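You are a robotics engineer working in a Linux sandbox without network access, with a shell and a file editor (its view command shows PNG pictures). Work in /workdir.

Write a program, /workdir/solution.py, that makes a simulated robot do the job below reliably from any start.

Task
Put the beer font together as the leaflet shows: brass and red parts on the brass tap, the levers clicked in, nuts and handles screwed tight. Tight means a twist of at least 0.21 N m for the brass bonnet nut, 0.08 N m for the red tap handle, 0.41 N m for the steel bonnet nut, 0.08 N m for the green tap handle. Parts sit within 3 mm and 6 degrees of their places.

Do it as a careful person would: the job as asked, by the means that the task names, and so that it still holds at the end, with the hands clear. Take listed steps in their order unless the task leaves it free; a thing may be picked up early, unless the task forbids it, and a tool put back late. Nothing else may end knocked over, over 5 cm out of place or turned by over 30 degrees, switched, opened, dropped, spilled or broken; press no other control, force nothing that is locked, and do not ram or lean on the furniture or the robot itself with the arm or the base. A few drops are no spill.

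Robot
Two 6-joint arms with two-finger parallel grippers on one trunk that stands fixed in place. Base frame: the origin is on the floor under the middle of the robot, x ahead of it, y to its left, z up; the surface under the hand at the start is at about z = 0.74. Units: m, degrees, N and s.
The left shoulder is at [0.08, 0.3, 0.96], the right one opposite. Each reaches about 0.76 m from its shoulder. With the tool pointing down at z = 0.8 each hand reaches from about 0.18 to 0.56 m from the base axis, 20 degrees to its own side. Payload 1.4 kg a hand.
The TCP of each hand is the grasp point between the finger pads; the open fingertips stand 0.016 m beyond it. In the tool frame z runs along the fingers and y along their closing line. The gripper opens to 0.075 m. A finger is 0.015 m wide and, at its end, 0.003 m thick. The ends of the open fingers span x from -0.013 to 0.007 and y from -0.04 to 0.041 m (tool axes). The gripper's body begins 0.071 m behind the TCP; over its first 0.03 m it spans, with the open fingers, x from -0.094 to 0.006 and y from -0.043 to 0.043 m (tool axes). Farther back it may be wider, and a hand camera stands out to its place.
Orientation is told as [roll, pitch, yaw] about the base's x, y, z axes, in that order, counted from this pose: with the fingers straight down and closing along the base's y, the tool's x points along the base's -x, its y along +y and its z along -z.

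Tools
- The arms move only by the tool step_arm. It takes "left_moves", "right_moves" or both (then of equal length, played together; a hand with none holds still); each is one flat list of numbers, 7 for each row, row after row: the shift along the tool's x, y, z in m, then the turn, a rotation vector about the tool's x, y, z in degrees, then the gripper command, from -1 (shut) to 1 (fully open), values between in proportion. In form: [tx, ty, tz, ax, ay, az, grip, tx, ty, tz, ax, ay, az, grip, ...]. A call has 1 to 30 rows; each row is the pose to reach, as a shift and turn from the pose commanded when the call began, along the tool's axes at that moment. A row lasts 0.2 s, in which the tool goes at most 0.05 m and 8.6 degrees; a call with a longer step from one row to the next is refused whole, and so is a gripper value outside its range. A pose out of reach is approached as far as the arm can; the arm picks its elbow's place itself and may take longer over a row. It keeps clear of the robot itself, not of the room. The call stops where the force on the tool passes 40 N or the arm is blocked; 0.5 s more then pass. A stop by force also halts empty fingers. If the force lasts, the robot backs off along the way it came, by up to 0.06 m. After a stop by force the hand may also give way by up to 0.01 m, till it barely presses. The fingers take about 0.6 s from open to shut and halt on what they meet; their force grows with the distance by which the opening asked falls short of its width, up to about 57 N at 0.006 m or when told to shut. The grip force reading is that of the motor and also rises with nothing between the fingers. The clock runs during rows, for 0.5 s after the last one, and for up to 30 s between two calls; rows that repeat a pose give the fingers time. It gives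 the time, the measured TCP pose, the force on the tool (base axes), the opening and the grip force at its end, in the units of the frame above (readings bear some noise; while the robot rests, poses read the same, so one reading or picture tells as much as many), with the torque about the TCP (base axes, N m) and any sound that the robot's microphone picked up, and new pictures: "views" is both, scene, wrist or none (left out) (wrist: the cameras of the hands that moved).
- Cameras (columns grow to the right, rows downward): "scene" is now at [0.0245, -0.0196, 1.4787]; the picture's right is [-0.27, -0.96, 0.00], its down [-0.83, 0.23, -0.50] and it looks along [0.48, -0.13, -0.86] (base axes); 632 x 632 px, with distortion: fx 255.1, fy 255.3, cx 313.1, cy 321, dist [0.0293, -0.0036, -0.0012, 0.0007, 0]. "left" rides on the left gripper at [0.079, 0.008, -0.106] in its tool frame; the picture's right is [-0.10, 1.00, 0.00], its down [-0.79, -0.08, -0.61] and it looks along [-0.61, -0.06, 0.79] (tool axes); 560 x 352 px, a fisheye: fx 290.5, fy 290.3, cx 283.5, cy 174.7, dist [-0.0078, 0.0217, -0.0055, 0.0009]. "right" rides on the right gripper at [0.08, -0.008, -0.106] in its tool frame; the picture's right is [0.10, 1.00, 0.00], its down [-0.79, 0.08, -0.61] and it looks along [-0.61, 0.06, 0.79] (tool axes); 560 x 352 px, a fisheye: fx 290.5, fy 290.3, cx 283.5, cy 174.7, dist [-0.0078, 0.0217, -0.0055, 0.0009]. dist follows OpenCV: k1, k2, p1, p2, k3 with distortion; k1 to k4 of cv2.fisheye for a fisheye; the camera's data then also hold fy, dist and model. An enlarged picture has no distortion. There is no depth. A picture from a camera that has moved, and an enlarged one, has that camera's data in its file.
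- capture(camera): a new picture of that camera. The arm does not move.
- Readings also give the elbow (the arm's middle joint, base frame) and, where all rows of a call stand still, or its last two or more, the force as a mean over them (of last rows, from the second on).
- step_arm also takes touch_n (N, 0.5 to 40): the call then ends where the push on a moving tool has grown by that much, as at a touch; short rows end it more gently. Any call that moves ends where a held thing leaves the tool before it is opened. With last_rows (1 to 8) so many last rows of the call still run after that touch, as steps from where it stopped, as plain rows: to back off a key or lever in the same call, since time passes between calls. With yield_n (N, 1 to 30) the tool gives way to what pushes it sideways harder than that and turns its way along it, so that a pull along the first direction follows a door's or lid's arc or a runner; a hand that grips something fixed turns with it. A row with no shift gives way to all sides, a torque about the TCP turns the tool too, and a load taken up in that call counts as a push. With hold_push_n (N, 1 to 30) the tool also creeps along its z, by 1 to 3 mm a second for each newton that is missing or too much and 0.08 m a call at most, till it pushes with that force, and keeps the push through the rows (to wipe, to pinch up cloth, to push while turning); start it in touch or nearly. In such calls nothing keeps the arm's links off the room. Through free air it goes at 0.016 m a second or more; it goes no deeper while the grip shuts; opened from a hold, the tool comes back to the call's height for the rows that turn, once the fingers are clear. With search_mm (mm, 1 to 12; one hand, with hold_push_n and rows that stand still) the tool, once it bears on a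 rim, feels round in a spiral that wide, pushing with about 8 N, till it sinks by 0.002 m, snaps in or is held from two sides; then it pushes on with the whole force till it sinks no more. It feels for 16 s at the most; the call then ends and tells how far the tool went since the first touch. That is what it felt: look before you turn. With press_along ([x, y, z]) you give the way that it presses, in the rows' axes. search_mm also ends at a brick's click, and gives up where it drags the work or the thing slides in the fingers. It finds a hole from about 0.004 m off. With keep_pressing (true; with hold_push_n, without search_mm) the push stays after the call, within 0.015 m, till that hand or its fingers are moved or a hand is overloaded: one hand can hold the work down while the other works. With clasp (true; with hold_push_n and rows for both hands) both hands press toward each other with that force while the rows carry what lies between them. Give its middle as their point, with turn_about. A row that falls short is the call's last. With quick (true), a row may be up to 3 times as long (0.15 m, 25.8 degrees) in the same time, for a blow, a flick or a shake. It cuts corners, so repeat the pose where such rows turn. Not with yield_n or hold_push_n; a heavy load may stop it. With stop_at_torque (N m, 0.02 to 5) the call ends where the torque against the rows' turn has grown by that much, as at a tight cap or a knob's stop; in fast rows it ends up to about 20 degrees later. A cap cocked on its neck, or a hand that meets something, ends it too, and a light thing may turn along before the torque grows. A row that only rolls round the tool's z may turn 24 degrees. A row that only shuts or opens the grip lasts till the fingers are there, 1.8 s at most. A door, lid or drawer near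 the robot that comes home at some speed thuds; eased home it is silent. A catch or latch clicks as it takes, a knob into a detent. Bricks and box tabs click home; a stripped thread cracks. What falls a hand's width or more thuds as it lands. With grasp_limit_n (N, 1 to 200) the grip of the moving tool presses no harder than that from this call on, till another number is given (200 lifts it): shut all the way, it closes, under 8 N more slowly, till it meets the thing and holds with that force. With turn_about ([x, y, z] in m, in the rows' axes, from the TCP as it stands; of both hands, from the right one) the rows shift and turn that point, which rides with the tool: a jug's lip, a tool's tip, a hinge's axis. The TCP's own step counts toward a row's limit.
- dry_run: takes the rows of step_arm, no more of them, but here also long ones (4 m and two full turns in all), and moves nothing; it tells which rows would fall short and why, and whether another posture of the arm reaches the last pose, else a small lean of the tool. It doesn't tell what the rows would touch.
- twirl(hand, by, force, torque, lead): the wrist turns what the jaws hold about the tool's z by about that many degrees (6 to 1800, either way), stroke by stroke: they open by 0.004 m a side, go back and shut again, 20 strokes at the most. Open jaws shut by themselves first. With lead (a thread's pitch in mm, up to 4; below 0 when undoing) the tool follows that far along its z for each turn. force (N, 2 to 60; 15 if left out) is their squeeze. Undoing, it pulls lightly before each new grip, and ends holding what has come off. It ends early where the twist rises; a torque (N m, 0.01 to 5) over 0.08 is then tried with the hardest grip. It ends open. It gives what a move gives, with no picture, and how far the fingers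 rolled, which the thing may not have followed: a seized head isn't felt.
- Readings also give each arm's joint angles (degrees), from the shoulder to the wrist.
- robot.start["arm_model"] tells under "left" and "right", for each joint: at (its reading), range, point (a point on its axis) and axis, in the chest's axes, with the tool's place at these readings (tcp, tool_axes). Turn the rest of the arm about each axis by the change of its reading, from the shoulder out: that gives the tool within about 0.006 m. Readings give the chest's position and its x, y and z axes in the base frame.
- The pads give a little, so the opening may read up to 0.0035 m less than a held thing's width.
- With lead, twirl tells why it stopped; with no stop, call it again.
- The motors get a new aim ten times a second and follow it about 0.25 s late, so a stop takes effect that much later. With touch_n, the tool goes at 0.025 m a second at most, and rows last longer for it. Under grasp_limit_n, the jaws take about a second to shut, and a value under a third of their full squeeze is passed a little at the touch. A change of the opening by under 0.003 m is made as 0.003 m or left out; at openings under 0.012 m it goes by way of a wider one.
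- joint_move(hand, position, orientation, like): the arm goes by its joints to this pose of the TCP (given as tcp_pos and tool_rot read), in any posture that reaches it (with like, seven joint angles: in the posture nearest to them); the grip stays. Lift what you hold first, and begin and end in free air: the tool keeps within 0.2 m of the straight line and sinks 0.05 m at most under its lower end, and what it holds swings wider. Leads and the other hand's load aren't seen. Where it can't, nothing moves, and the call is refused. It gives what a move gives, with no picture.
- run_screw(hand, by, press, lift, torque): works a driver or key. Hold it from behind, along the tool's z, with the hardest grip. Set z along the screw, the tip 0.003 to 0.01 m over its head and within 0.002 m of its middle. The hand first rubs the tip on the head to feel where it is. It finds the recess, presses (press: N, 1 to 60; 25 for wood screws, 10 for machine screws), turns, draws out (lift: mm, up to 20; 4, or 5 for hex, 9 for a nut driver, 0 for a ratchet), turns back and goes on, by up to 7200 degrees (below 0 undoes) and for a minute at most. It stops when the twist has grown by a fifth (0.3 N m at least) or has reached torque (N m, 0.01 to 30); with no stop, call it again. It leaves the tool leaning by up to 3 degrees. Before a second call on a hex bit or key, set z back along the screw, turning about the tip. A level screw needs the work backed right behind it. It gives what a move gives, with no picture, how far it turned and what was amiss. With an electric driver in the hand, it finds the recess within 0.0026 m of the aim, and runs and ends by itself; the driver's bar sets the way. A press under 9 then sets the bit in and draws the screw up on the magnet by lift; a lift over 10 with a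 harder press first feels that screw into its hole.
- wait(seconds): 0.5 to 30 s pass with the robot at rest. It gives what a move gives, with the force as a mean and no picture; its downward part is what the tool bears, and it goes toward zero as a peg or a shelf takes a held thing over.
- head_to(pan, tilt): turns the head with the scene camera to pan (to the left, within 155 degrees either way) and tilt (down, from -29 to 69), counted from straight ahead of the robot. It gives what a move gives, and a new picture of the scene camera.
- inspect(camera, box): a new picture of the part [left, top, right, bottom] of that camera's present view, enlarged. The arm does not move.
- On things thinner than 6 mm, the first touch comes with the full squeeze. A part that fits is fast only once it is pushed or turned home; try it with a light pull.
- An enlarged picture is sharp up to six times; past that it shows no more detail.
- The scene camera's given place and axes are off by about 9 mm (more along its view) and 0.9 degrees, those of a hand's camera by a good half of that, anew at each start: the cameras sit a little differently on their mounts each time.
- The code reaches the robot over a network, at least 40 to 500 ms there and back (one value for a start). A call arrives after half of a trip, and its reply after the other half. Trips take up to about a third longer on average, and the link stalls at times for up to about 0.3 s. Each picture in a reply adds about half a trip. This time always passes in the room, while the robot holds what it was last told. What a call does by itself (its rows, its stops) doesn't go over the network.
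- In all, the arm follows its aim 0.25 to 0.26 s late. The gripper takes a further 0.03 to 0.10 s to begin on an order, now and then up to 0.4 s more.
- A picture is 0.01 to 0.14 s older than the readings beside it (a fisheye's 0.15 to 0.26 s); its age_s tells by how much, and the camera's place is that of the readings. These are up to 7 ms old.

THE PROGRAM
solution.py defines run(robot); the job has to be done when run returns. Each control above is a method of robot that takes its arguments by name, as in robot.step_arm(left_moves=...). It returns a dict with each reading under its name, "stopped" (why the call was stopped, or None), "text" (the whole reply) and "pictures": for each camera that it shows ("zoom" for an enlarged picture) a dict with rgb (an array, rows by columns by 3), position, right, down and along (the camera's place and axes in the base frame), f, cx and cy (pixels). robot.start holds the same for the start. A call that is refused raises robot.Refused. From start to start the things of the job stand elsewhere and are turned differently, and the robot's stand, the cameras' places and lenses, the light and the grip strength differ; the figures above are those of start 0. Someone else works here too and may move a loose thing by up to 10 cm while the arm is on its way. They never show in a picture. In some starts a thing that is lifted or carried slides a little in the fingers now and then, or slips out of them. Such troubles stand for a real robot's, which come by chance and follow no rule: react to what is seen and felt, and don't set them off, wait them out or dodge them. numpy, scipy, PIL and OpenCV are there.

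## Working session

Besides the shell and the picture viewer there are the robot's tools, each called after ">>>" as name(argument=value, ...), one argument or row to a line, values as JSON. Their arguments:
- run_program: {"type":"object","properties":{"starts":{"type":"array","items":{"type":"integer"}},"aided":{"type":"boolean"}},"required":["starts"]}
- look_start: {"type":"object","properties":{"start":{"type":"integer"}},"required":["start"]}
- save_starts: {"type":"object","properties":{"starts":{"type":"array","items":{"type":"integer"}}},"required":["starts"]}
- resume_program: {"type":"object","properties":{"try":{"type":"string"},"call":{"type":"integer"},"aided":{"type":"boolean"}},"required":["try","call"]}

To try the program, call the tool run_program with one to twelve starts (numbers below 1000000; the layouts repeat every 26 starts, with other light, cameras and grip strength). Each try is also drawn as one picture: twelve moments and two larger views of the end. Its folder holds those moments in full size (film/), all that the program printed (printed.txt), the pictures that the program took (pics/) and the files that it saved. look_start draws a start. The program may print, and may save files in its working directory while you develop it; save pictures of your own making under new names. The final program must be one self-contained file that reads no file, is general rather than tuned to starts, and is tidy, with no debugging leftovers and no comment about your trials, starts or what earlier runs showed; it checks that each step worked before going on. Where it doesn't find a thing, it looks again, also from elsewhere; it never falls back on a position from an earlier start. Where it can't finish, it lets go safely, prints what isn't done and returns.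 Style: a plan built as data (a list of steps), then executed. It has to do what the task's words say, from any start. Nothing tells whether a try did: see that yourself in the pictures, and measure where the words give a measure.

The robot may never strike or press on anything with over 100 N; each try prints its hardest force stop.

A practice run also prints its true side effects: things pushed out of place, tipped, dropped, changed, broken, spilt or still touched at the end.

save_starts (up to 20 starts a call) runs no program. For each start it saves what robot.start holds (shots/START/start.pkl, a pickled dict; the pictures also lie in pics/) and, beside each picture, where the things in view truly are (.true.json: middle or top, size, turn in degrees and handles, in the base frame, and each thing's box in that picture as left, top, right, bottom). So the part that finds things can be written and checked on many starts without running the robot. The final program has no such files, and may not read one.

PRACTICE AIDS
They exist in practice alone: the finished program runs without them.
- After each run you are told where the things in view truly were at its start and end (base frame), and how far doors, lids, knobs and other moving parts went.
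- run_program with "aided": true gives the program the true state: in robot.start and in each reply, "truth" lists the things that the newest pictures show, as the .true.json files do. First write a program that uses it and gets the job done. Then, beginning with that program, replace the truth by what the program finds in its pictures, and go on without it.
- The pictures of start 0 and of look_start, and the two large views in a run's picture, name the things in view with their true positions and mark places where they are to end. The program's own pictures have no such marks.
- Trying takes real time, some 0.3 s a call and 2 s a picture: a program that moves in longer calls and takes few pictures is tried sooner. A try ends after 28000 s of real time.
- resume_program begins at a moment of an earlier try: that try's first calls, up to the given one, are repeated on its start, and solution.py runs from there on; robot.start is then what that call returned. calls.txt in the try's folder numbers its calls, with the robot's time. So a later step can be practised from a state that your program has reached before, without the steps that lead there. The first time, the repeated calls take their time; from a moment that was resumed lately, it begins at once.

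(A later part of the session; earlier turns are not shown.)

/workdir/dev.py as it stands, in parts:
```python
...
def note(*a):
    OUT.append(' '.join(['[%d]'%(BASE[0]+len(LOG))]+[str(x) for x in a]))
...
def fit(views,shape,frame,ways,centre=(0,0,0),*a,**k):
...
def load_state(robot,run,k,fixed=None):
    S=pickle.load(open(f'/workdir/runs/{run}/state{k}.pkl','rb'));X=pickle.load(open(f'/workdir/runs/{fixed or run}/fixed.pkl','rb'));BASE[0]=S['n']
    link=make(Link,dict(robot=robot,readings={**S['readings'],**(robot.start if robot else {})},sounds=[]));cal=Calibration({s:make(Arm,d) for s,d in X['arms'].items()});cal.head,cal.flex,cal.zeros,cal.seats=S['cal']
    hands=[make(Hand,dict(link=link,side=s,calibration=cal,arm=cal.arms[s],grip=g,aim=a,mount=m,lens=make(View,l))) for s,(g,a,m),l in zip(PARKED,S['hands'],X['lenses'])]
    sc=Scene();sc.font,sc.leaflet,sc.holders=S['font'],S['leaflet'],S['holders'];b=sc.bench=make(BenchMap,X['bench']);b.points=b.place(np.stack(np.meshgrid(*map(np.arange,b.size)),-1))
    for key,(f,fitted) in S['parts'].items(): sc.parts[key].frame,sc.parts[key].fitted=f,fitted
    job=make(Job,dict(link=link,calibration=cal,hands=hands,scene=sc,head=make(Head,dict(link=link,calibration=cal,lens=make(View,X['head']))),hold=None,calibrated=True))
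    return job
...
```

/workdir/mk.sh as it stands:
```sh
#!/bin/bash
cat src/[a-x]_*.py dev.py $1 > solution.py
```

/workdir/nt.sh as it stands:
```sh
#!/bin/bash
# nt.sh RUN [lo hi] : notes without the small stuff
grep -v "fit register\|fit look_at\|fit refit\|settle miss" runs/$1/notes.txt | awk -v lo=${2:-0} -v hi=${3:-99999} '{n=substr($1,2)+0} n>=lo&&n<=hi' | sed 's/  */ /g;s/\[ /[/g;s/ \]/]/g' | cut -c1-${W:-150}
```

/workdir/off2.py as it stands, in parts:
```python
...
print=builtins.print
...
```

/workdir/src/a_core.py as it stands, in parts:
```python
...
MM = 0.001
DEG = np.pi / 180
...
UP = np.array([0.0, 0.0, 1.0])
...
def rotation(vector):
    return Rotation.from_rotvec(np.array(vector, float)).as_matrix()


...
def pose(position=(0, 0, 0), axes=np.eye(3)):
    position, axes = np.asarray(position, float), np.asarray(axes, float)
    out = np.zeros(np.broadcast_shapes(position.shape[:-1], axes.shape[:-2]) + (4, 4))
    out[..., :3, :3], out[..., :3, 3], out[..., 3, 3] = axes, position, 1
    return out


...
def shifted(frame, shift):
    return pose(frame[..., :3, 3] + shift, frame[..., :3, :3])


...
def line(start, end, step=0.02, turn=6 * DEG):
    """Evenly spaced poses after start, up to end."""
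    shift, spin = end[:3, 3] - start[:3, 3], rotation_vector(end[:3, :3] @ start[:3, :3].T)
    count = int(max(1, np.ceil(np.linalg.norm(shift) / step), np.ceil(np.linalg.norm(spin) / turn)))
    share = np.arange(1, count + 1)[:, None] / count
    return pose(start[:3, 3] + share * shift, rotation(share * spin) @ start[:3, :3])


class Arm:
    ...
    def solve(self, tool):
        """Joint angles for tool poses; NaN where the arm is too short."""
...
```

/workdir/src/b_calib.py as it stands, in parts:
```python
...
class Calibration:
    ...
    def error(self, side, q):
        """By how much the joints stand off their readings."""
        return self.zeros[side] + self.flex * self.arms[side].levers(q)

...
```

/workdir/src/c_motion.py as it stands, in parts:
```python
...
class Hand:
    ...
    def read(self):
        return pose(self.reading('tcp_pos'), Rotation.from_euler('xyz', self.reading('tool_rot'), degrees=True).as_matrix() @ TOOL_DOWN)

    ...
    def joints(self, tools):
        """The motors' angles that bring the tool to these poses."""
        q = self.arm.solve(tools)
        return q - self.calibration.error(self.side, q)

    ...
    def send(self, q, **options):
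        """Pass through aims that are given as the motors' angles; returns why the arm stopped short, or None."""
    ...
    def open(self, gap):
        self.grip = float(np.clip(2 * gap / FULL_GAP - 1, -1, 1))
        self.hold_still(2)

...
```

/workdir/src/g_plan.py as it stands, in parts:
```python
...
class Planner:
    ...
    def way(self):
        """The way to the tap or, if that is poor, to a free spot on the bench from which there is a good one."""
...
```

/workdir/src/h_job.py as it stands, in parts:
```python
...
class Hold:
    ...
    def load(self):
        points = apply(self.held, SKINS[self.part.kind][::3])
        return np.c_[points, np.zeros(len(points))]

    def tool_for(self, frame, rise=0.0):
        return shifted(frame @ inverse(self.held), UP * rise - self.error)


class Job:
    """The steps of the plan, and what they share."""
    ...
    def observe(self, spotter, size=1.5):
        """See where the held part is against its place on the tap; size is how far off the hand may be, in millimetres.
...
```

```bash
cd /workdir && W=200 ./nt.sh 033_start7
```

```text
[2] STEP 0 prepare clock 1.6 cpu 1
[49] fit sight_bench_from 0.74 d [-2.1 1. 3.5] r [0. 0. 0.] 0.7s
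[78] fit sight_bench_from 0.69 d [1.7 -3.6 1.1] r [0. 0. 0.] 0.8s
[78] calibration rms 0.29 18 head [2.6 -12.6 0.1 0.5 -0.8 -1.3] [0.1 1.1 -4. 0.2 -0.6 0.] [4. 1.6 0.3 -0.3 -0.2 -0.4]
[92] survey font [588.2 -72.4 741.6] 4 bbad [2 16 0] sbad [24 18 0] blev [5 13 0] slev [227 255 0] brin [1 13 0] srin [18 12 0] bnut [12 11 -1] snut [5 16 -1] bcol [1 20 -1] scol [18 17 -1] bhan [-6 1
[92] STEP 1 fit the red badge clock 116.3 cpu 57
[92] way red badge right tap m 0.63 w 61 at [532.3 194.5 797.5] take head -2 lean 65 side 30 leave head 2 lean 64 side 30
[98] fit spot_on_bench 0.71 d [0.8 0.5 0.9] r [0.2 3.4 -3.4] 0.3s
[102] squeeze 30 gap 60.4 F [0.5 1. 0.4] head -8 lean 62 side 30
[106] spotter head -60 lean 90 side -0
[109] seen [-0.9 1.2 22.6] tilt [-1. -1.5] err [-3.1 -0. -1.5] F [-1.3 -1. -0.7] gap 60.4 true [0.659, -0.028, 1.058] yaw -86.0 tilt 3
[119] seen [-2. -3. 1.9] tilt [-0.3 0.6] err [-2.3 -1.2 -0.2] F [-1.7 0. 0.] gap 60.4 true [0.659, -0.03, 1.036] yaw -91.0 tilt 2
[126] seen [-2.6 1. 3.7] tilt [0.2 -0.3] err [-4.6 -0.7 -1.8] F [-0.8 -0.3 -0.7] gap 60.4 true [0.659, -0.027, 1.038] yaw -90.0 tilt 1
[126] fit the red badge: a pose is out of reach
[126] Not done: fit the red badge; fit the green badge; fit the brass lever; fit the brass tap's ring; fit the brass nut; screw the brass nut; fit the brass collar; fit the red handle; screw the red h
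[126] END clock None cpu 63
```

```bash
cd /workdir && W=135 ./nt.sh 033_start0 525 | grep -v "spot_on_bench 0.[0-3]\|fit height" | sed 's/ gap [0-9.]* true/ true/;s/yaw [-0-9.]* //' | awk '/turn/{printf "%s %s Mz%s F%s,%s,%s; ",$1,$4,$14,$10,$11,$12;next}{print}' | cut -c1-700 | sed 's/stopped in row/row/;s/the torque grew.*//' | head -90; grep "settle miss" runs/033_start0/notes.txt | sed -n '20,34p' | cut -c1-100
```

```text
[525] 9 Mz0.31 F[4.8,-1.7,0.2]; [526] 6 Mz0.12 F[4.5,-0.7,-0.6]; [527] 2 Mz0.16 F[2.8,-0.7,0.8]; [528] -1 Mz0.10 F[1.7,-0.9,0.7]; [529] -3 Mz0.24 F[4.7,-3.5,-0.8]; [530] -7 Mz0.21 F[5.,-3.4,-0.7]; [531] -9 Mz0.26 F[3.9,-3.1,0.7]; [532] -12 Mz0.28 F[3.,-1.5,-0.3]; [536] squeeze 18 gap 30.7 F [-1.3 2.6 0.9] head 25 lean 62 side 0
[537] !! step_arm row 2 (left hand): 
[538] 24 Mz-0.02 F[0.4,-0.6,0.2]; [541] squeeze 28 gap 30.7 F [1.1 -0.9 1.] head 25 lean 62 side 0
[542] 23 Mz0.26 F[1.1,-2.9,0.6]; [543] 20 Mz0.21 F[1.4,-2.6,0.2]; [544] 18 Mz0.31 F[-0.4,-1.7,-1.4]; [545] 15 Mz0.24 F[1.6,-2.7,1.6]; [546] 12 Mz0.16 F[-0.4,0.2,0.9]; [547] 9 Mz0.22 F[1.7,-2.3,-0.1]; [548] 6 Mz0.27 F[1.8,-1.7,-0.7]; [549] 3 Mz0.25 F[1.4,-2.2,-1.2]; [550] -1 Mz0.22 F[2.7,-2.1,0.9]; [551] -4 Mz0.19 F[3.9,-1.3,-0.4]; [552] -7 Mz0.27 F[3.3,-2.5,0.7]; [553] -9 Mz0.39 F[6.2,-4.7,0.]; [554] -12 Mz0.36 F[2.,-2.,0.7]; [559] on tap -7.9 (-8.0) score 0.69 true [0.478, -0.028, 0.977] tilt 0
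[559] STEP 7 fit the brass collar clock 787.8 cpu 96
[559] way brass collar left tap m 0.77 w 20 at [320.8 28.9 744.1] take head -130 lean 40 side 0 leave head -40 lean 40 side 0
[564] fit spot_on_bench 0.67 d [-3.5 -5.3 2.2] r [0. 0. 0.] 0.2s
[567] fit spot_on_bench 0.65 d [-0.4 -0.6 0.3] r [0. 0. 0.] 0.2s
[571] squeeze 25 gap 19.7 F [0.2 -0.1 3.6] head -130 lean 40 side -0
[576] spotter head 60 lean 90 side 0
[579] seen [-2.8 -0. 46.8] tilt [0.1 -0.2] err [-2. -0.5 -0.4] F [1. -0.2 0.1] true [0.475, -0.028, 1.028] tilt 0
[588] seen [0.1 -0.1 42.1] tilt [0.1 0.3] err [-2.3 -0.9 0.4] F [-1.3 1.1 -1.2] true [0.478, -0.028, 1.023] tilt 1
[592] seen [0. 0.4 28.] tilt [0. -0.4] err [-2. -0.2 -0.3] F [0.7 -0.6 0.7] true [0.478, -0.027, 1.009] tilt 0
[596] seen [-0.2 0.4 10.8] tilt [1.2 -1.] err [-1.6 0.5 -0.5] F [1.8 -0.3 1.2] true [0.478, -0.027, 0.992] tilt 0
[601] on tap 10.0 (10.0) score 0.56 true [0.478, -0.028, 0.991] tilt 0
[601] STEP 8 fit the red handle clock 847.1 cpu 102
[601] way red handle left REGRASP m 0.90 w 27 at [538.3 227.4 751.6] take head -49 lean 10 side 10 leave head 85 lean 10 side -10
[606] fit spot_on_bench 0.56 d [-0.1 0.5 -0.1] r [-0.1 -0.1 0.1] 0.2s
[609] squeeze 45 gap 25.9 F [-1.3 0.7 -0.7] head -48 lean 11 side 10
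[615] way red handle left tap m 1.16 w 20 at [541.2 125. 752.4] take head -96 lean 3 side 0 leave head -70 lean 90 side 0
[619] fit spot_on_bench 0.61 d [-0.1 1.6 -0.3] r [-0.5 0.1 1.4] 0.2s
[622] squeeze 45 gap 19.2 F [-2.5 1.2 0.3] head -95 lean 3 side -0
[625] spotter head 60 lean 90 side 0
[628] seen [-2.7 0.8 50.3] tilt [-0.2 -0.1] err [-1.1 1.6 -1.5] F [-0.1 1. -0.1] true [0.475, -0.027, 1.074] tilt 1
[636] seen [0. 0.2 38.1] tilt [0.3 -0.7] err [-1.3 2.1 -1.6] F [0. -0.4 -1.1] true [0.478, -0.028, 1.061] tilt 0
[640] seen [0.1 0.4 34.4] tilt [0.2 -0.7] err [-1. 2.5 -0.6] F [-0.2 0.8 -0.2] true [0.478, -0.028, 1.057] tilt 0
[644] seen [0.2 0. 31.9] tilt [0.3 -1.2] err [-1.6 1.5 -1.3] F [0.7 0.1 -1.9] true [0.478, -0.028, 1.055] tilt 1
[648] seen [-0.3 -0. 31.1] tilt [0.1 -1.1] err [-1.6 1.5 -0.5] F [-0.7 -0.6 0.2] true [0.478, -0.028, 1.054] tilt 0
[653] seen [-0.1 -0.2 27.1] tilt [0.2 -0.3] err [-1.3 2.5 -0.9] F [-1.9 1.9 1.1] true [0.478, -0.028, 1.05] tilt 0
[658] on tap 27.1 (27.0) score 0.50 true [0.478, -0.028, 1.05] tilt 0
[658] STEP 9 screw the red handle clock 926.7 cpu 112
[675] squeeze 25 gap 19.9 F [0. -1.5 1.1] head 20 lean 62 side 0
[676] -90 Mz0.02 F[-1.2,0.9,0.7]; [680] squeeze 25 gap 19.9 F [1.2 -0.6 0.9] head 20 lean 62 side -0
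[681] -90 Mz0.06 F[-2.1,-0.8,0.2]; [685] squeeze 25 gap 20.4 F [0.8 -1.7 2.5] head 20 lean 62 side -0
[686] -90 Mz0.03 F[-1.8,-1.2,0.4]; [690] squeeze 25 gap 20.4 F [3.1 -2.1 0.5] head 20 lean 62 side -0
[691] -89 Mz0.01 F[-0.3,-2.9,-0.6]; [695] squeeze 25 gap 20.2 F [0. 0.7 -0.7] head 20 lean 62 side -0
[696] -89 Mz0.04 F[0.1,-4.3,0.4]; [700] squeeze 25 gap 20.2 F [1.9 -1.4 0.6] head 20 lean 62 side -0
[701] -89 Mz0.02 F[-1.,1.4,0.]; [705] squeeze 25 gap 20.4 F [0.2 -1.6 1.6] head 20 lean 62 side -0
[706] -89 Mz0.03 F[-2.3,3.9,-3.]; [710] squeeze 25 gap 20.2 F [-0.5 2.2 -0.6] head 20 lean 62 side -0
[711] -88 Mz0.05 F[2.7,-2.4,0.3]; [715] squeeze 25 gap 20.4 F [1. 1. -0.1] head 20 lean 62 side -0
[716] -90 Mz0.02 F[-1.4,1.2,0.7]; [720] squeeze 25 gap 20.4 F [0.7 -0.7 1.3] head 20 lean 62 side -0
[721] -89 Mz0.02 F[-2.1,0.5,-0.3]; [725] squeeze 25 gap 20.4 F [0.9 -1.8 2.1] head 20 lean 62 side -0
[726] -89 Mz0.02 F[-0.1,0.8,0.9]; [730] squeeze 25 gap 20.4 F [2.7 -2.2 0.4] head 20 lean 62 side -0
[731] -89 Mz0.04 F[0.7,-1.2,-0.1]; [735] squeeze 25 gap 20.2 F [1. -1.9 1.9] head 20 lean 62 side -0
[736] -89 Mz0.04 F[-2.2,0.2,-0.1]; [740] squeeze 25 gap 20.4 F [0. 1. 0.9] head 20 lean 62 side -0
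[741] !! step_arm row 4 (left hand): 
[742] 4 Mz-0.03 F[-0.5,0.,-0.1]; [745] squeeze 45 gap 19.9 F [2. -2.1 3.4] head 20 lean 62 side -0
[746] 18 Mz0.12 F[1.1,-1.9,2.4]; [747] 15 Mz0.67 F[2.5,-2.9,1.3]; [748] 12 Mz0.73 F[3.,-2.5,0.6]; [753] on tap 20.7 (20.5) score 0.60 true [0.478, -0.028, 1.044] tilt 0
[753] The beer font is put together.
[753] END clock None cpu 114
[242]     settle miss [-0.5  0.2 -0.6] lead [-0.1 -0.1 -0.   0.1 -0.2 -0.2]
[249]     settle miss [-0.3  0.2  0.1] lead [-0.1  0.   0.1 -1.   0.2  0.5]
[256]     settle miss [ 0.5  0.2 -0.1] lead [-0.  -0.1 -0.1  0.1 -0.3 -0.4]
[273]     settle miss [-0.4 -1.6  0.9] lead [-0.2  0.1  0.  -0.   0.3 -0.5]
[276]     settle miss [ 0.2 -0.   0.7] lead [-0.2  0.2  0.2 -0.3  0.2 -0.5]
[289]     settle miss [-1.1  0.1 -2.9] lead [ 0.  -0.1 -0.  -0.1  0.2 -0.3]
[293]     settle miss [ 1.8 -0.8  3.2] lead [ 0.   0.   0.2 -0.   0.   0. ]
[300]     settle miss [-0.6  0.2  2.3] lead [-0.2  0.3 -0.2  0.2 -0.2  0. ]
[307]     settle miss [-0.4  0.4 -1.8] lead [ 0.  -0.1  0.1 -0.1 -0.1  0. ]
[314]     settle miss [ 1.  -0.4  1.4] lead [-0.  -0.1  0.1  0.2 -0.2 -0.1]
[332]     settle miss [-0.9  0.2  1.5] lead [-0.1  0.3  0.1 -0.6 -0.2 -0.2]
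[337]     settle miss [ 1.   0.2 -0.2] lead [-0.  -0.3  0.3 -0.2 -0.1  0.8]
[348]     settle miss [ 0.5 -0.8 -0.2] lead [-0.  -0.1  0.3 -0.3 -0.  -0.2]
[352]     settle miss [-0.7  0.1 -2. ] lead [ 0.  -0.7  0.8 -0.9  0.1 -0.2]
[359]     settle miss [ 0.4 -0.8  2.5] lead [-0.   0.1 -0.  -0.1  0.  -0.4]
```

```bash
cd /workdir && cat > t38.py <<'E'
exec(open('off2.py').read())
run,k,side,lo,hi=sys.argv[1],int(sys.argv[2]),sys.argv[3],int(sys.argv[4]),int(sys.argv[5])
job=load_state(None,run,k,os.environ.get('FX'));h=job.hands[side=='right'];n0=BASE[0];L=pickle.load(open(f'runs/{run}/log.pkl','rb'));off=int(os.environ.get('OFF',0))
np.set_printoptions(precision=2,suppress=True,linewidth=220,sign=' ',floatmode='fixed')
aim=h.aim;qa0=h.arm.solve(aim);q0=h.q
for n in range(n0+1,hi+1):
    d=L[n-1-off];job.link.readings.update(d);rows=d['args'].get(side+'_moves')
    if rows:
        r=np.array(rows).reshape(-1,7);aim=aim@pose(r[-1,:3],rotation(np.radians(r[-1,3:6])))
    if d['call']=='joint_move':aim=h.read
    qa,q=h.arm.solve(aim),h.arm.solve(h.read)
    if n>=lo and d['call'] in('step_arm','wait'): print(n,d['call'][:4],len(rows or [])//7,'daim',(qa-qa0)/DEG,'dq',(q-q0)/DEG,'lead',(qa-q)/DEG,'z %.1f'%(h.read[2,3]*1000))
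    qa0,q0=qa,q
E
python3 t38.py 033_start0 4 left 286 318
```

```text
286 step 2 daim [-0.52 -2.74  6.16 -4.60 -1.14 -0.22] dq [-0.26 -2.29  5.82 -4.15 -0.28  0.03] lead [-0.18 -0.56  1.05 -1.16 -0.53 -0.06] z 1037.2
287 step 1 daim [-0.26 -0.45  0.34 -0.44 -0.86 -0.25] dq [-0.42 -0.92  1.18 -1.39 -1.22 -0.14] lead [-0.01 -0.08  0.22 -0.22 -0.17 -0.18] z 1040.4
288 step 1 daim [ 0.17  0.47 -0.83  0.95  0.36 -0.12] dq [ 0.08  0.56 -1.22  0.99  0.03 -0.01] lead [ 0.07 -0.17  0.61 -0.27  0.16 -0.29] z 1041.1
289 step 1 daim [ 0.09 -0.09  0.39 -0.05  0.33 -0.11] dq [ 0.12 -0.17  1.02 -0.23  0.26 -0.06] lead [ 0.03 -0.09 -0.02 -0.09  0.24 -0.34] z 1036.7
290 step 2 daim [-0.04 -0.60  2.33 -2.10  0.08 -0.05] dq [-0.00 -0.15  1.54 -1.27  0.07  0.03] lead [-0.00 -0.54  0.77 -0.92  0.26 -0.42] z 1030.9
291 step 1 daim [-0.04 -0.45  0.79 -0.84  0.01 -0.08] dq [-0.09 -0.79  1.22 -1.15  0.05 -0.25] lead [ 0.05 -0.19  0.34 -0.60  0.22 -0.25] z 1032.6
292 step 1 daim [ 0.05  0.35 -0.43  0.32 -0.04  0.17] dq [ 0.08 -0.05  0.49 -0.32  0.05  0.01] lead [ 0.02  0.21 -0.59  0.03  0.13 -0.09] z 1030.6
293 step 1 daim [-0.02  0.40 -0.92  0.63 -0.09  0.16] dq [-0.03  0.57 -1.70  0.70  0.03  0.02] lead [ 0.03  0.03  0.19 -0.04  0.01  0.05] z 1034.9
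294 wait 0 daim [ 0.00  0.00  0.00  0.00  0.00  0.00] dq [ 0.00  0.02 -0.07  0.06  0.00  0.00] lead [ 0.03  0.02  0.26 -0.09  0.01  0.05] z 1035.1
297 step 1 daim [ 0.00  0.06  0.38  0.26  0.12  0.02] dq [ 0.09 -0.04  0.97 -0.03  0.12  0.06] lead [-0.06  0.12 -0.33  0.20  0.02  0.01] z 1029.4
298 step 1 daim [-0.09  0.11 -0.60  0.30  0.00 -0.03] dq [-0.12  0.02 -0.39  0.01 -0.12 -0.10] lead [-0.02  0.21 -0.54  0.49  0.14  0.08] z 1031.6
299 step 1 daim [ 0.03  0.08 -0.21  0.29  0.12  0.06] dq [-0.01  0.02 -0.04  0.01 -0.01 -0.01] lead [ 0.01  0.27 -0.71  0.77  0.26  0.15] z 1031.6
300 step 1 daim [ 0.04  0.06 -0.17  0.28  0.13  0.07] dq [ 0.21  0.07 -0.70  0.81  0.61  0.20] lead [-0.15  0.25 -0.19  0.24 -0.22  0.02] z 1033.9
301 wait 0 daim [ 0.00  0.00  0.00  0.00  0.00  0.00] dq [ 0.01  0.02 -0.03  0.01  0.01  0.01] lead [-0.16  0.23 -0.16  0.23 -0.22  0.02] z 1033.9
304 step 1 daim [-0.22  0.17  0.12 -0.17 -0.89  0.29] dq [-0.32  0.27 -0.16  0.04 -0.90  0.03] lead [-0.05  0.13  0.12  0.02 -0.22  0.28] z 1032.1
305 step 1 daim [ 0.11 -0.11  0.28 -0.21  0.00  0.27] dq [ 0.10  0.08  0.06 -0.02  0.03  0.10] lead [-0.04 -0.06  0.34 -0.16 -0.25  0.45] z 1031.1
306 step 1 daim [ 0.01 -0.19  0.22 -0.18 -0.03  0.17] dq [-0.01 -0.05  0.07 -0.05 -0.04  0.52] lead [-0.02 -0.20  0.49 -0.29 -0.23  0.10] z 1031.2
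307 step 1 daim [ 0.02 -0.14  0.16 -0.13  0.02 -0.35] dq [-0.02 -0.20  0.57 -0.29 -0.10 -0.30] lead [ 0.02 -0.14  0.07 -0.13 -0.11  0.05] z 1029.9
308 wait 0 daim [ 0.00  0.00  0.00  0.00  0.00  0.00] dq [-0.01 -0.02  0.03 -0.01 -0.01 -0.01] lead [ 0.03 -0.12  0.04 -0.12 -0.11  0.05] z 1029.9
311 step 1 daim [-0.15 -0.07 -0.30  0.06  0.05  0.03] dq [-0.06 -0.12 -0.02 -0.15  0.14  0.11] lead [-0.06 -0.07 -0.24  0.09 -0.20 -0.03] z 1031.4
312 step 1 daim [-0.09  0.05 -0.29  0.21 -0.10 -0.08] dq [-0.11 -0.00 -0.28  0.03 -0.14 -0.07] lead [-0.04 -0.01 -0.25  0.27 -0.16 -0.03] z 1033.1
313 step 1 daim [ 0.02  0.05 -0.00  0.18  0.04 -0.01] dq [ 0.07 -0.01  0.06  0.20  0.11  0.04] lead [-0.10  0.04 -0.31  0.25 -0.23 -0.08] z 1032.4
314 step 1 daim [-0.05  0.05 -0.06 -0.02 -0.07 -0.05] dq [-0.10  0.19 -0.49  0.04 -0.13 -0.06] lead [-0.05 -0.09  0.12  0.19 -0.17 -0.07] z 1033.7
315 wait 0 daim [ 0.00  0.00  0.00  0.00  0.00  0.00] dq [ 0.05 -0.07 -0.08 -0.02  0.16  0.07] lead [-0.10 -0.02  0.20  0.21 -0.33 -0.14] z 1034.9
318 step 6 daim [ 0.00 -0.80  3.84 -3.04  0.00  0.00] dq [-0.02 -0.67  4.05 -2.84 -0.00 -0.03] lead [-0.07 -0.16 -0.01  0.01 -0.33 -0.10] z 1020.9
```

```bash
cd /workdir && cat > t39.py <<'E'
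exec(open('off2.py').read())
run='033_start0';job=load_state(None,run,1);n0=BASE[0];L=pickle.load(open(f'runs/{run}/log.pkl','rb'));D=[];Wt=[]
for h in job.hands:
  job.link.readings.update(L[n0-1]);side=h.side;aim=h.aim;qa0=h.arm.solve(aim);q0=h.arm.solve(h.read);prev=None
  for n in range(n0+1,660):
    d=L[n-1];job.link.readings.update(d);rows=d['args'].get(side+'_moves')
    if rows:
        r=np.array(rows).reshape(-1,7);aim=aim@pose(r[-1,:3],rotation(np.radians(r[-1,3:6])))
    if d['call']=='joint_move' and d['args']['hand']==side:aim=h.read
    qa,q=h.arm.solve(aim),h.arm.solve(h.read)
    if not 389<n<559:
        if rows and abs(r[:,:6]).max()>0: D.append((len(r),(qa-q0)/DEG,(qa-q)/DEG,(qa-qa0)/DEG,L[n]['call']=='wait'))
        if d['call']=='wait' and prev: Wt.append(((qa-q0)/DEG,(qa-q)/DEG))
    prev=bool(rows);qa0,q0=qa,q
W=np.full((1000,1500,3),255,np.uint8)
for j in range(6):
    cx,cy=250+j%3*500,250+j//3*500
    cv2.line(W,(cx-240,cy),(cx+240,cy),(0,0,0));cv2.line(W,(cx,cy-240),(cx,cy+240),(0,0,0))
    for t in(-2,-1,1,2):cv2.line(W,(cx+80*t,cy-4),(cx+80*t,cy+4),0);cv2.line(W,(cx-4,cy-80*t),(cx+4,cy-80*t),0)
    for k,dem,la,da,w in D:
        cv2.circle(W,(int(cx+80*np.clip(dem[j],-2.9,2.9)),int(cy-160*la[j])),2,(255,0,0) if k==1 else (0,160,0) if k<4 else(0,0,255),-1)
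cv2.imwrite('pics/a.png',W);Wt=np.array(Wt);np.set_printoptions(precision=2);print(len(D),(Wt[:,0]-Wt[:,1]).std(0),Wt[:,0].std(0),Wt[:,1].std(0))
E
python3 t39.py
```

```text
202 [0.03 0.03 0.08 0.07 0.06 0.04] [0.12 0.28 0.39 0.42 0.28 0.27] [0.11 0.27 0.38 0.42 0.28 0.27]
```

View /workdir/pics/a.png

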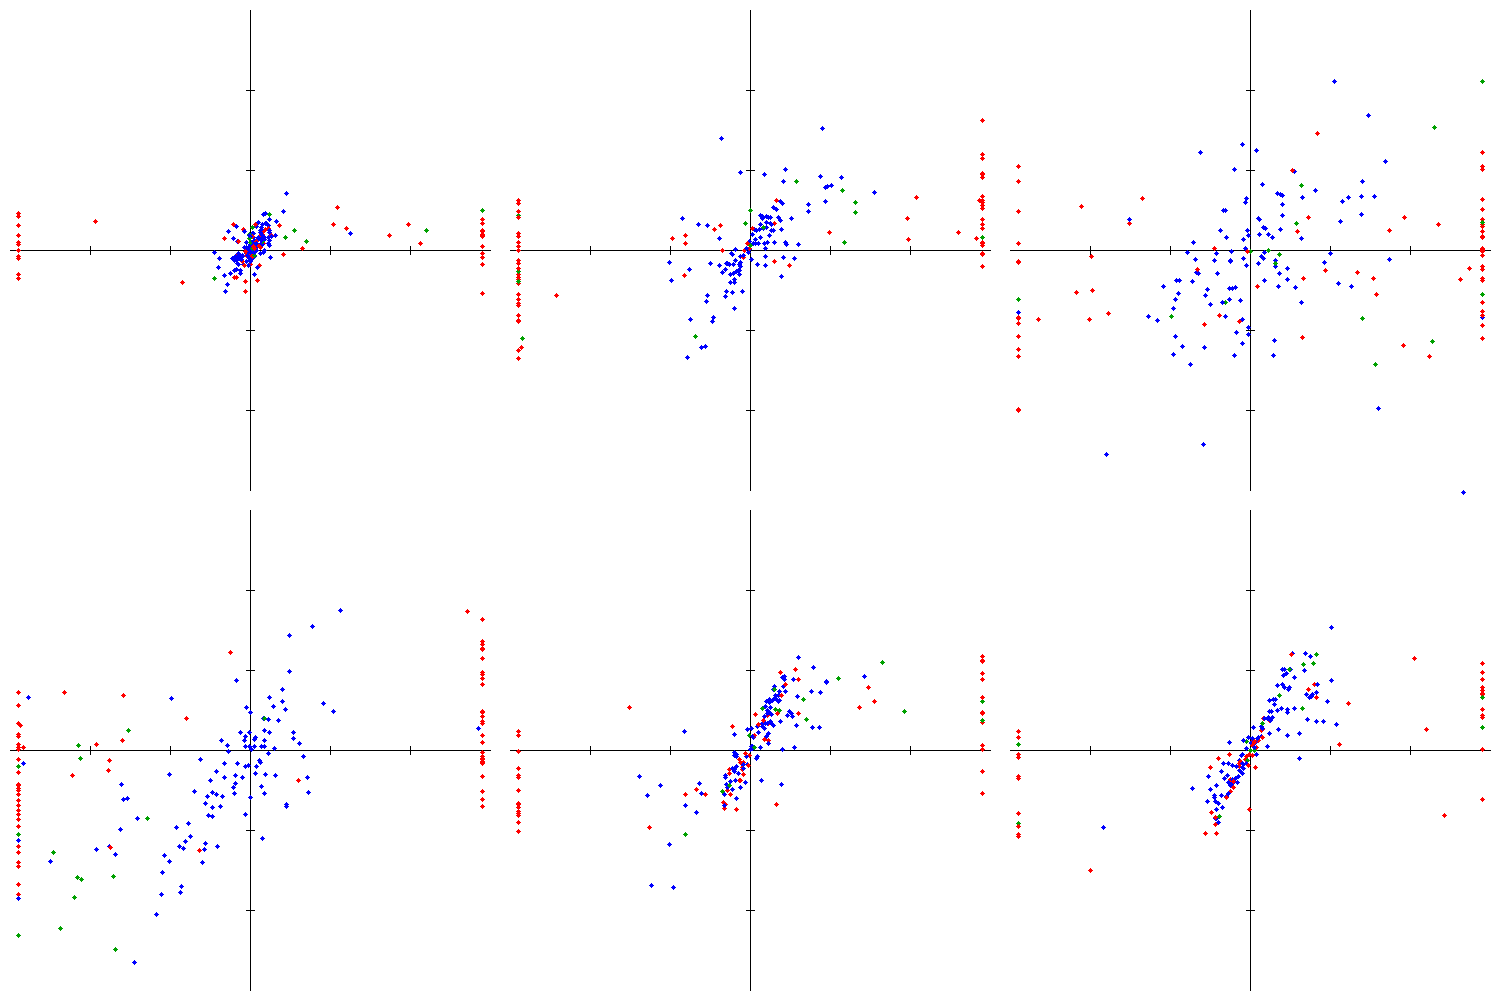

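```bash
cd /workdir && cat > e14.py <<'E'
class Done(Exception): pass
def main(robot):
    job=load_state(robot,'033_start0',4)
    def trial(self,spotter):
        hold=self.hold;h=hold.way.hand;rnd=np.random.default_rng(1)
        base=hold.tool_for(hold.way.target,50*MM);e0=hold.error.copy()
        q0=h.joints(base);up=h.joints(shifted(base,UP*10*MM))-q0;note('UP',up/DEG)
        back=np.where(abs(up)>np.radians([.6,1.2,1.5,1.5,1.2,1.2]),up,np.where(up<0,-1,1)*np.radians([.6,1.2,1.5,1.5,1.2,1.2]))
        back[[0,4,5]]=np.radians([.6,1.2,1.2])
        styles={'run2':lambda q:[q+back*s for s in(1,1,.5,0)],'run5':lambda q:[q+back*s for s in(1,1,.75,.5,.3,.12,0)],
          'dither':lambda q:[q+np.radians([.45,.9,-1.3,1.3,.8,.8])*s for s in(1,-.85,.7,-.55,.42,-.3,.2,-.1,0)],
          'dither2':lambda q:[q+np.radians([.45,.9,-1.3,1.3,.8,.8])*s for s in(1,1,-.8,-.8,.6,.6,-.42,-.42,.26,.26,-.12,-.12,0)]}
        for name,f in styles.items():
            R=[]
            for k in range(6):
                off=rnd.normal(size=3)*1.2*MM;g=shifted(base,off);h.send(np.array(f(h.joints(g))))
                s=self.observe(spotter);r=np.r_[(h.tool-g)[:3,3],(hold.frame-hold.way.target)[:3,3]-off-UP*50*MM]*1000
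                lead=h.lead/DEG
                h.send(np.array([h.joints(shifted(g,-UP*z*MM)) for z in(1.5,3,4.5)]));r=np.r_[r,(h.tool-g)[:3,3]*1000+[0,0,4.5]];R.append(r);note('X',name,r,np.round(lead*10).astype(int))
            note('X',name,'mean',np.mean(R,0),'std',np.std(R,0))
        raise Done
    Job.thread_on=trial
    try: job.fit('ring','brass')
    except Done: pass
E
./mk.sh e14.py
```

```text
(no output)
```

>>> resume_program(
  try="033_start0",
  call=271,
)

```text
start 0: the program ran to its end; ended at 537 s after 137 calls; force stops 0; side effects: bf brass ring is still touched; picture: runs/034_start0/film.png
truly, at the start (base frame, m): white bearing ring middle [0.328, 0.184, 0.767], turned 79.0 degrees; brass collar middle [0.313, 0.025, 0.745], turned 40.0 degrees; red beer badge middle [0.432, 0.171, 0.797], turned -86.0 degrees; white bearing ring middle [0.42, -0.368, 0.767], turned 93.0 degrees; steel collar middle [0.272, -0.469, 0.745], turned -36.0 degrees; green beer badge middle [0.509, -0.449, 0.797], turned -93.0 degrees; brass tap lever middle [0.538, 0.062, 0.746], turned 10.0 degrees; brass bonnet nut middle [0.346, 0.3, 0.749], turned -43.0 degrees; red tap handle middle [0.535, 0.22, 0.752], turned 13.0 degrees; steel tap lever middle [0.326, -0.475, 0.746], turned -112.0 degrees; steel bonnet nut middle [0.305, -0.027, 0.749], turned -13.0 degrees; green tap handle middle [0.355, -0.199, 0.752], turned -176.0 degrees; steel parts holder middle [0.42, -0.373, 0.757], turned -87.0 degrees; red badge holder middle [0.43, 0.2, 0.755], turned -86.0 degrees; brass parts holder middle [0.327, 0.179, 0.757], turned -101.0 degrees; green badge holder middle [0.511, -0.419, 0.755], turned -93.0 degrees
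truly, at the end (base frame, m): white bearing ring middle [0.478, -0.024, 1.022], turned 171.0 degrees; brass collar middle [0.313, 0.025, 0.745], turned 40.0 degrees; red beer badge middle [0.562, -0.028, 1.017], turned -91.0 degrees; white bearing ring middle [0.42, -0.368, 0.767], turned 93.0 degrees; steel collar middle [0.272, -0.469, 0.745], turned -36.0 degrees; green beer badge middle [0.562, -0.152, 1.017], turned -90.0 degrees; brass tap lever middle [0.478, -0.028, 0.985], turned 94.0 degrees; brass bonnet nut middle [0.346, 0.3, 0.749], turned -43.0 degrees; red tap handle middle [0.535, 0.22, 0.752], turned 13.0 degrees; steel tap lever middle [0.326, -0.475, 0.746], turned -112.0 degrees; steel bonnet nut middle [0.305, -0.027, 0.749], turned -13.0 degrees; green tap handle middle [0.355, -0.199, 0.752], turned -176.0 degrees; steel parts holder middle [0.42, -0.373, 0.757], turned -87.0 degrees; red badge holder middle [0.43, 0.2, 0.755], turned -86.0 degrees; brass parts holder middle [0.327, 0.179, 0.757], turned -101.0 degrees; green badge holder middle [0.511, -0.419, 0.755], turned -93.0 degrees
```

```bash
cd /workdir; grep " X \| UP " runs/034_start0/notes.txt | cut -c1-170
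```

```text
[288] UP [ 0.   1.1 -4.2  3.1  0.   0. ]
[293] X run2 [-0.2  0.  -1.8 -0.7 -0.1 -1.7 -0.6  0.2 -1.7] [-1 -5  7 -7 -2 -4]
[298] X run2 [ 0.1  0.4 -1.6  0.1  0.2 -1.4 -0.6  0.2 -0.7] [-1 -5  6 -7 -5 -4]
[303] X run2 [-0.5 -0.  -1.7 -0.8 -0.2 -1.7 -0.8 -0.4 -1. ] [-1 -5  6 -7 -1 -2]
[308] X run2 [-1.2  0.4 -0.5 -1.2  0.3 -0.5 -0.8  0.9 -1.1] [-1 -3  6 -8 -1 -4]
[313] X run2 [-1.3  0.1 -1.5 -1.8  0.  -1.7 -1.  -0.1 -2.3] [-2 -3  4 -7 -4 -5]
[318] X run2 [-1.   0.6 -2.9 -1.5  0.7 -3.  -0.7  0.  -1.3] [ 0  1 -6  1 -1 -1]
[318] X run2 mean [-0.7  0.3 -1.7 -1.   0.1 -1.6 -0.7  0.1 -1.3] std [0.5 0.2 0.7 0.6 0.3 0.7 0.1 0.4 0.5]
[323] X run5 [ 0.  -0.6 -1.6 -0.3 -0.7 -1.7 -0.1 -0.6 -1.6] [-2 -6  8 -7 -7 -5]
[328] X run5 [-0.   0.2 -1.5 -0.3  0.  -1.5 -0.2 -0.8 -1.4] [ 0 -6  8 -8 -3 -5]
[333] X run5 [-0.7 -0.7 -1.6 -0.8 -0.8 -1.5 -0.4 -0.5 -1.3] [ -2  -7  11 -11  -3  -6]
[338] X run5 [-0.6 -1.  -1.8 -0.2 -0.1 -1.9 -0.2 -0.4 -1.4] [-1 -6  7 -7 -1 -4]
[343] X run5 [ 0.2 -0.3 -1.3 -0.3 -0.5 -1.2 -0.4  0.4 -2.4] [-2 -5  6 -5 -7 -7]
[348] X run5 [-0.5 -0.1 -1.7 -0.9 -0.2 -1.5 -0.5  0.2 -2.6] [ 0 -2  2 -3  0 -4]
[348] X run5 mean [-0.3 -0.4 -1.6 -0.5 -0.4 -1.5 -0.3 -0.3 -1.8] std [0.3 0.4 0.2 0.3 0.3 0.2 0.1 0.4 0.5]
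[353] X dither [ 0.3 -0.3 -0.7  1.3  1.   0.1 -0.5 -0.3 -1.9] [ 0  1 -4  4  0  1]
[358] X dither [ 0.8 -0.7  1.5  0.9 -0.2  2.2 -0.8  0.6 -2.9] [ 0 -1  5 -1  0  0]
[363] X dither [-0.1 -0.6  0.6  1.   0.8  1.5 -0.6 -0.2 -1.6] [-1  0  1  0 -1  0]
[368] X dither [-0.5 -0.7  0.5 -0.  -0.1  1.3 -0.3  1.  -2.1] [-1  2 -2  2  1  1]
[373] X dither [ 0.1 -0.8  0.5  0.7 -0.1  1.1 -1.1 -0.5 -1.1] [-1 -2  4 -2  0  0]
[378] X dither [-0.1 -0.1 -0.4 -0.1  0.  -0.1 -0.   0.2 -2. ] [ 0 -1  2 -2  1  0]
[378] X dither mean [ 0.1 -0.6  0.3  0.6  0.2  1.  -0.6  0.1 -1.9] std [0.4 0.3 0.7 0.5 0.5 0.8 0.3 0.5 0.5]
[383] X dither2 [-0.1 -0.8  0.3  0.4  0.2  1.  -1.4  0.4 -2. ] [0 0 1 0 2 1]
[388] X dither2 [ 0.4 -0.7  1.   1.2  0.4  1.7 -0.8 -0.3 -2.8] [ 0 -1  3  0  1 -1]
[393] X dither2 [-0.4 -0.5 -1.1  0.4  0.6 -0.9 -0.4  0.  -2.5] [ 0  1 -3  2  2  0]
[398] X dither2 [ 0.6 -1.1  1.6  1.3  0.1  2.2 -0.2 -0.4 -2.2] [0 0 2 2 1 1]
[403] X dither2 [ 0.3 -0.2 -1.1  0.6  0.1 -0.9 -0.5  0.2 -2.4] [ 0 -3  3 -2 -1 -2]
[408] X dither2 [ 0.7  0.2  0.1  1.2  1.2  0.6 -1.   0.3 -2. ] [1 0 1 1 1 0]
[408] X dither2 mean [ 0.2 -0.5  0.1  0.8  0.4  0.6 -0.7  0.  -2.3] std [0.4 0.4 1.  0.4 0.4 1.2 0.4 0.3 0.3]
```

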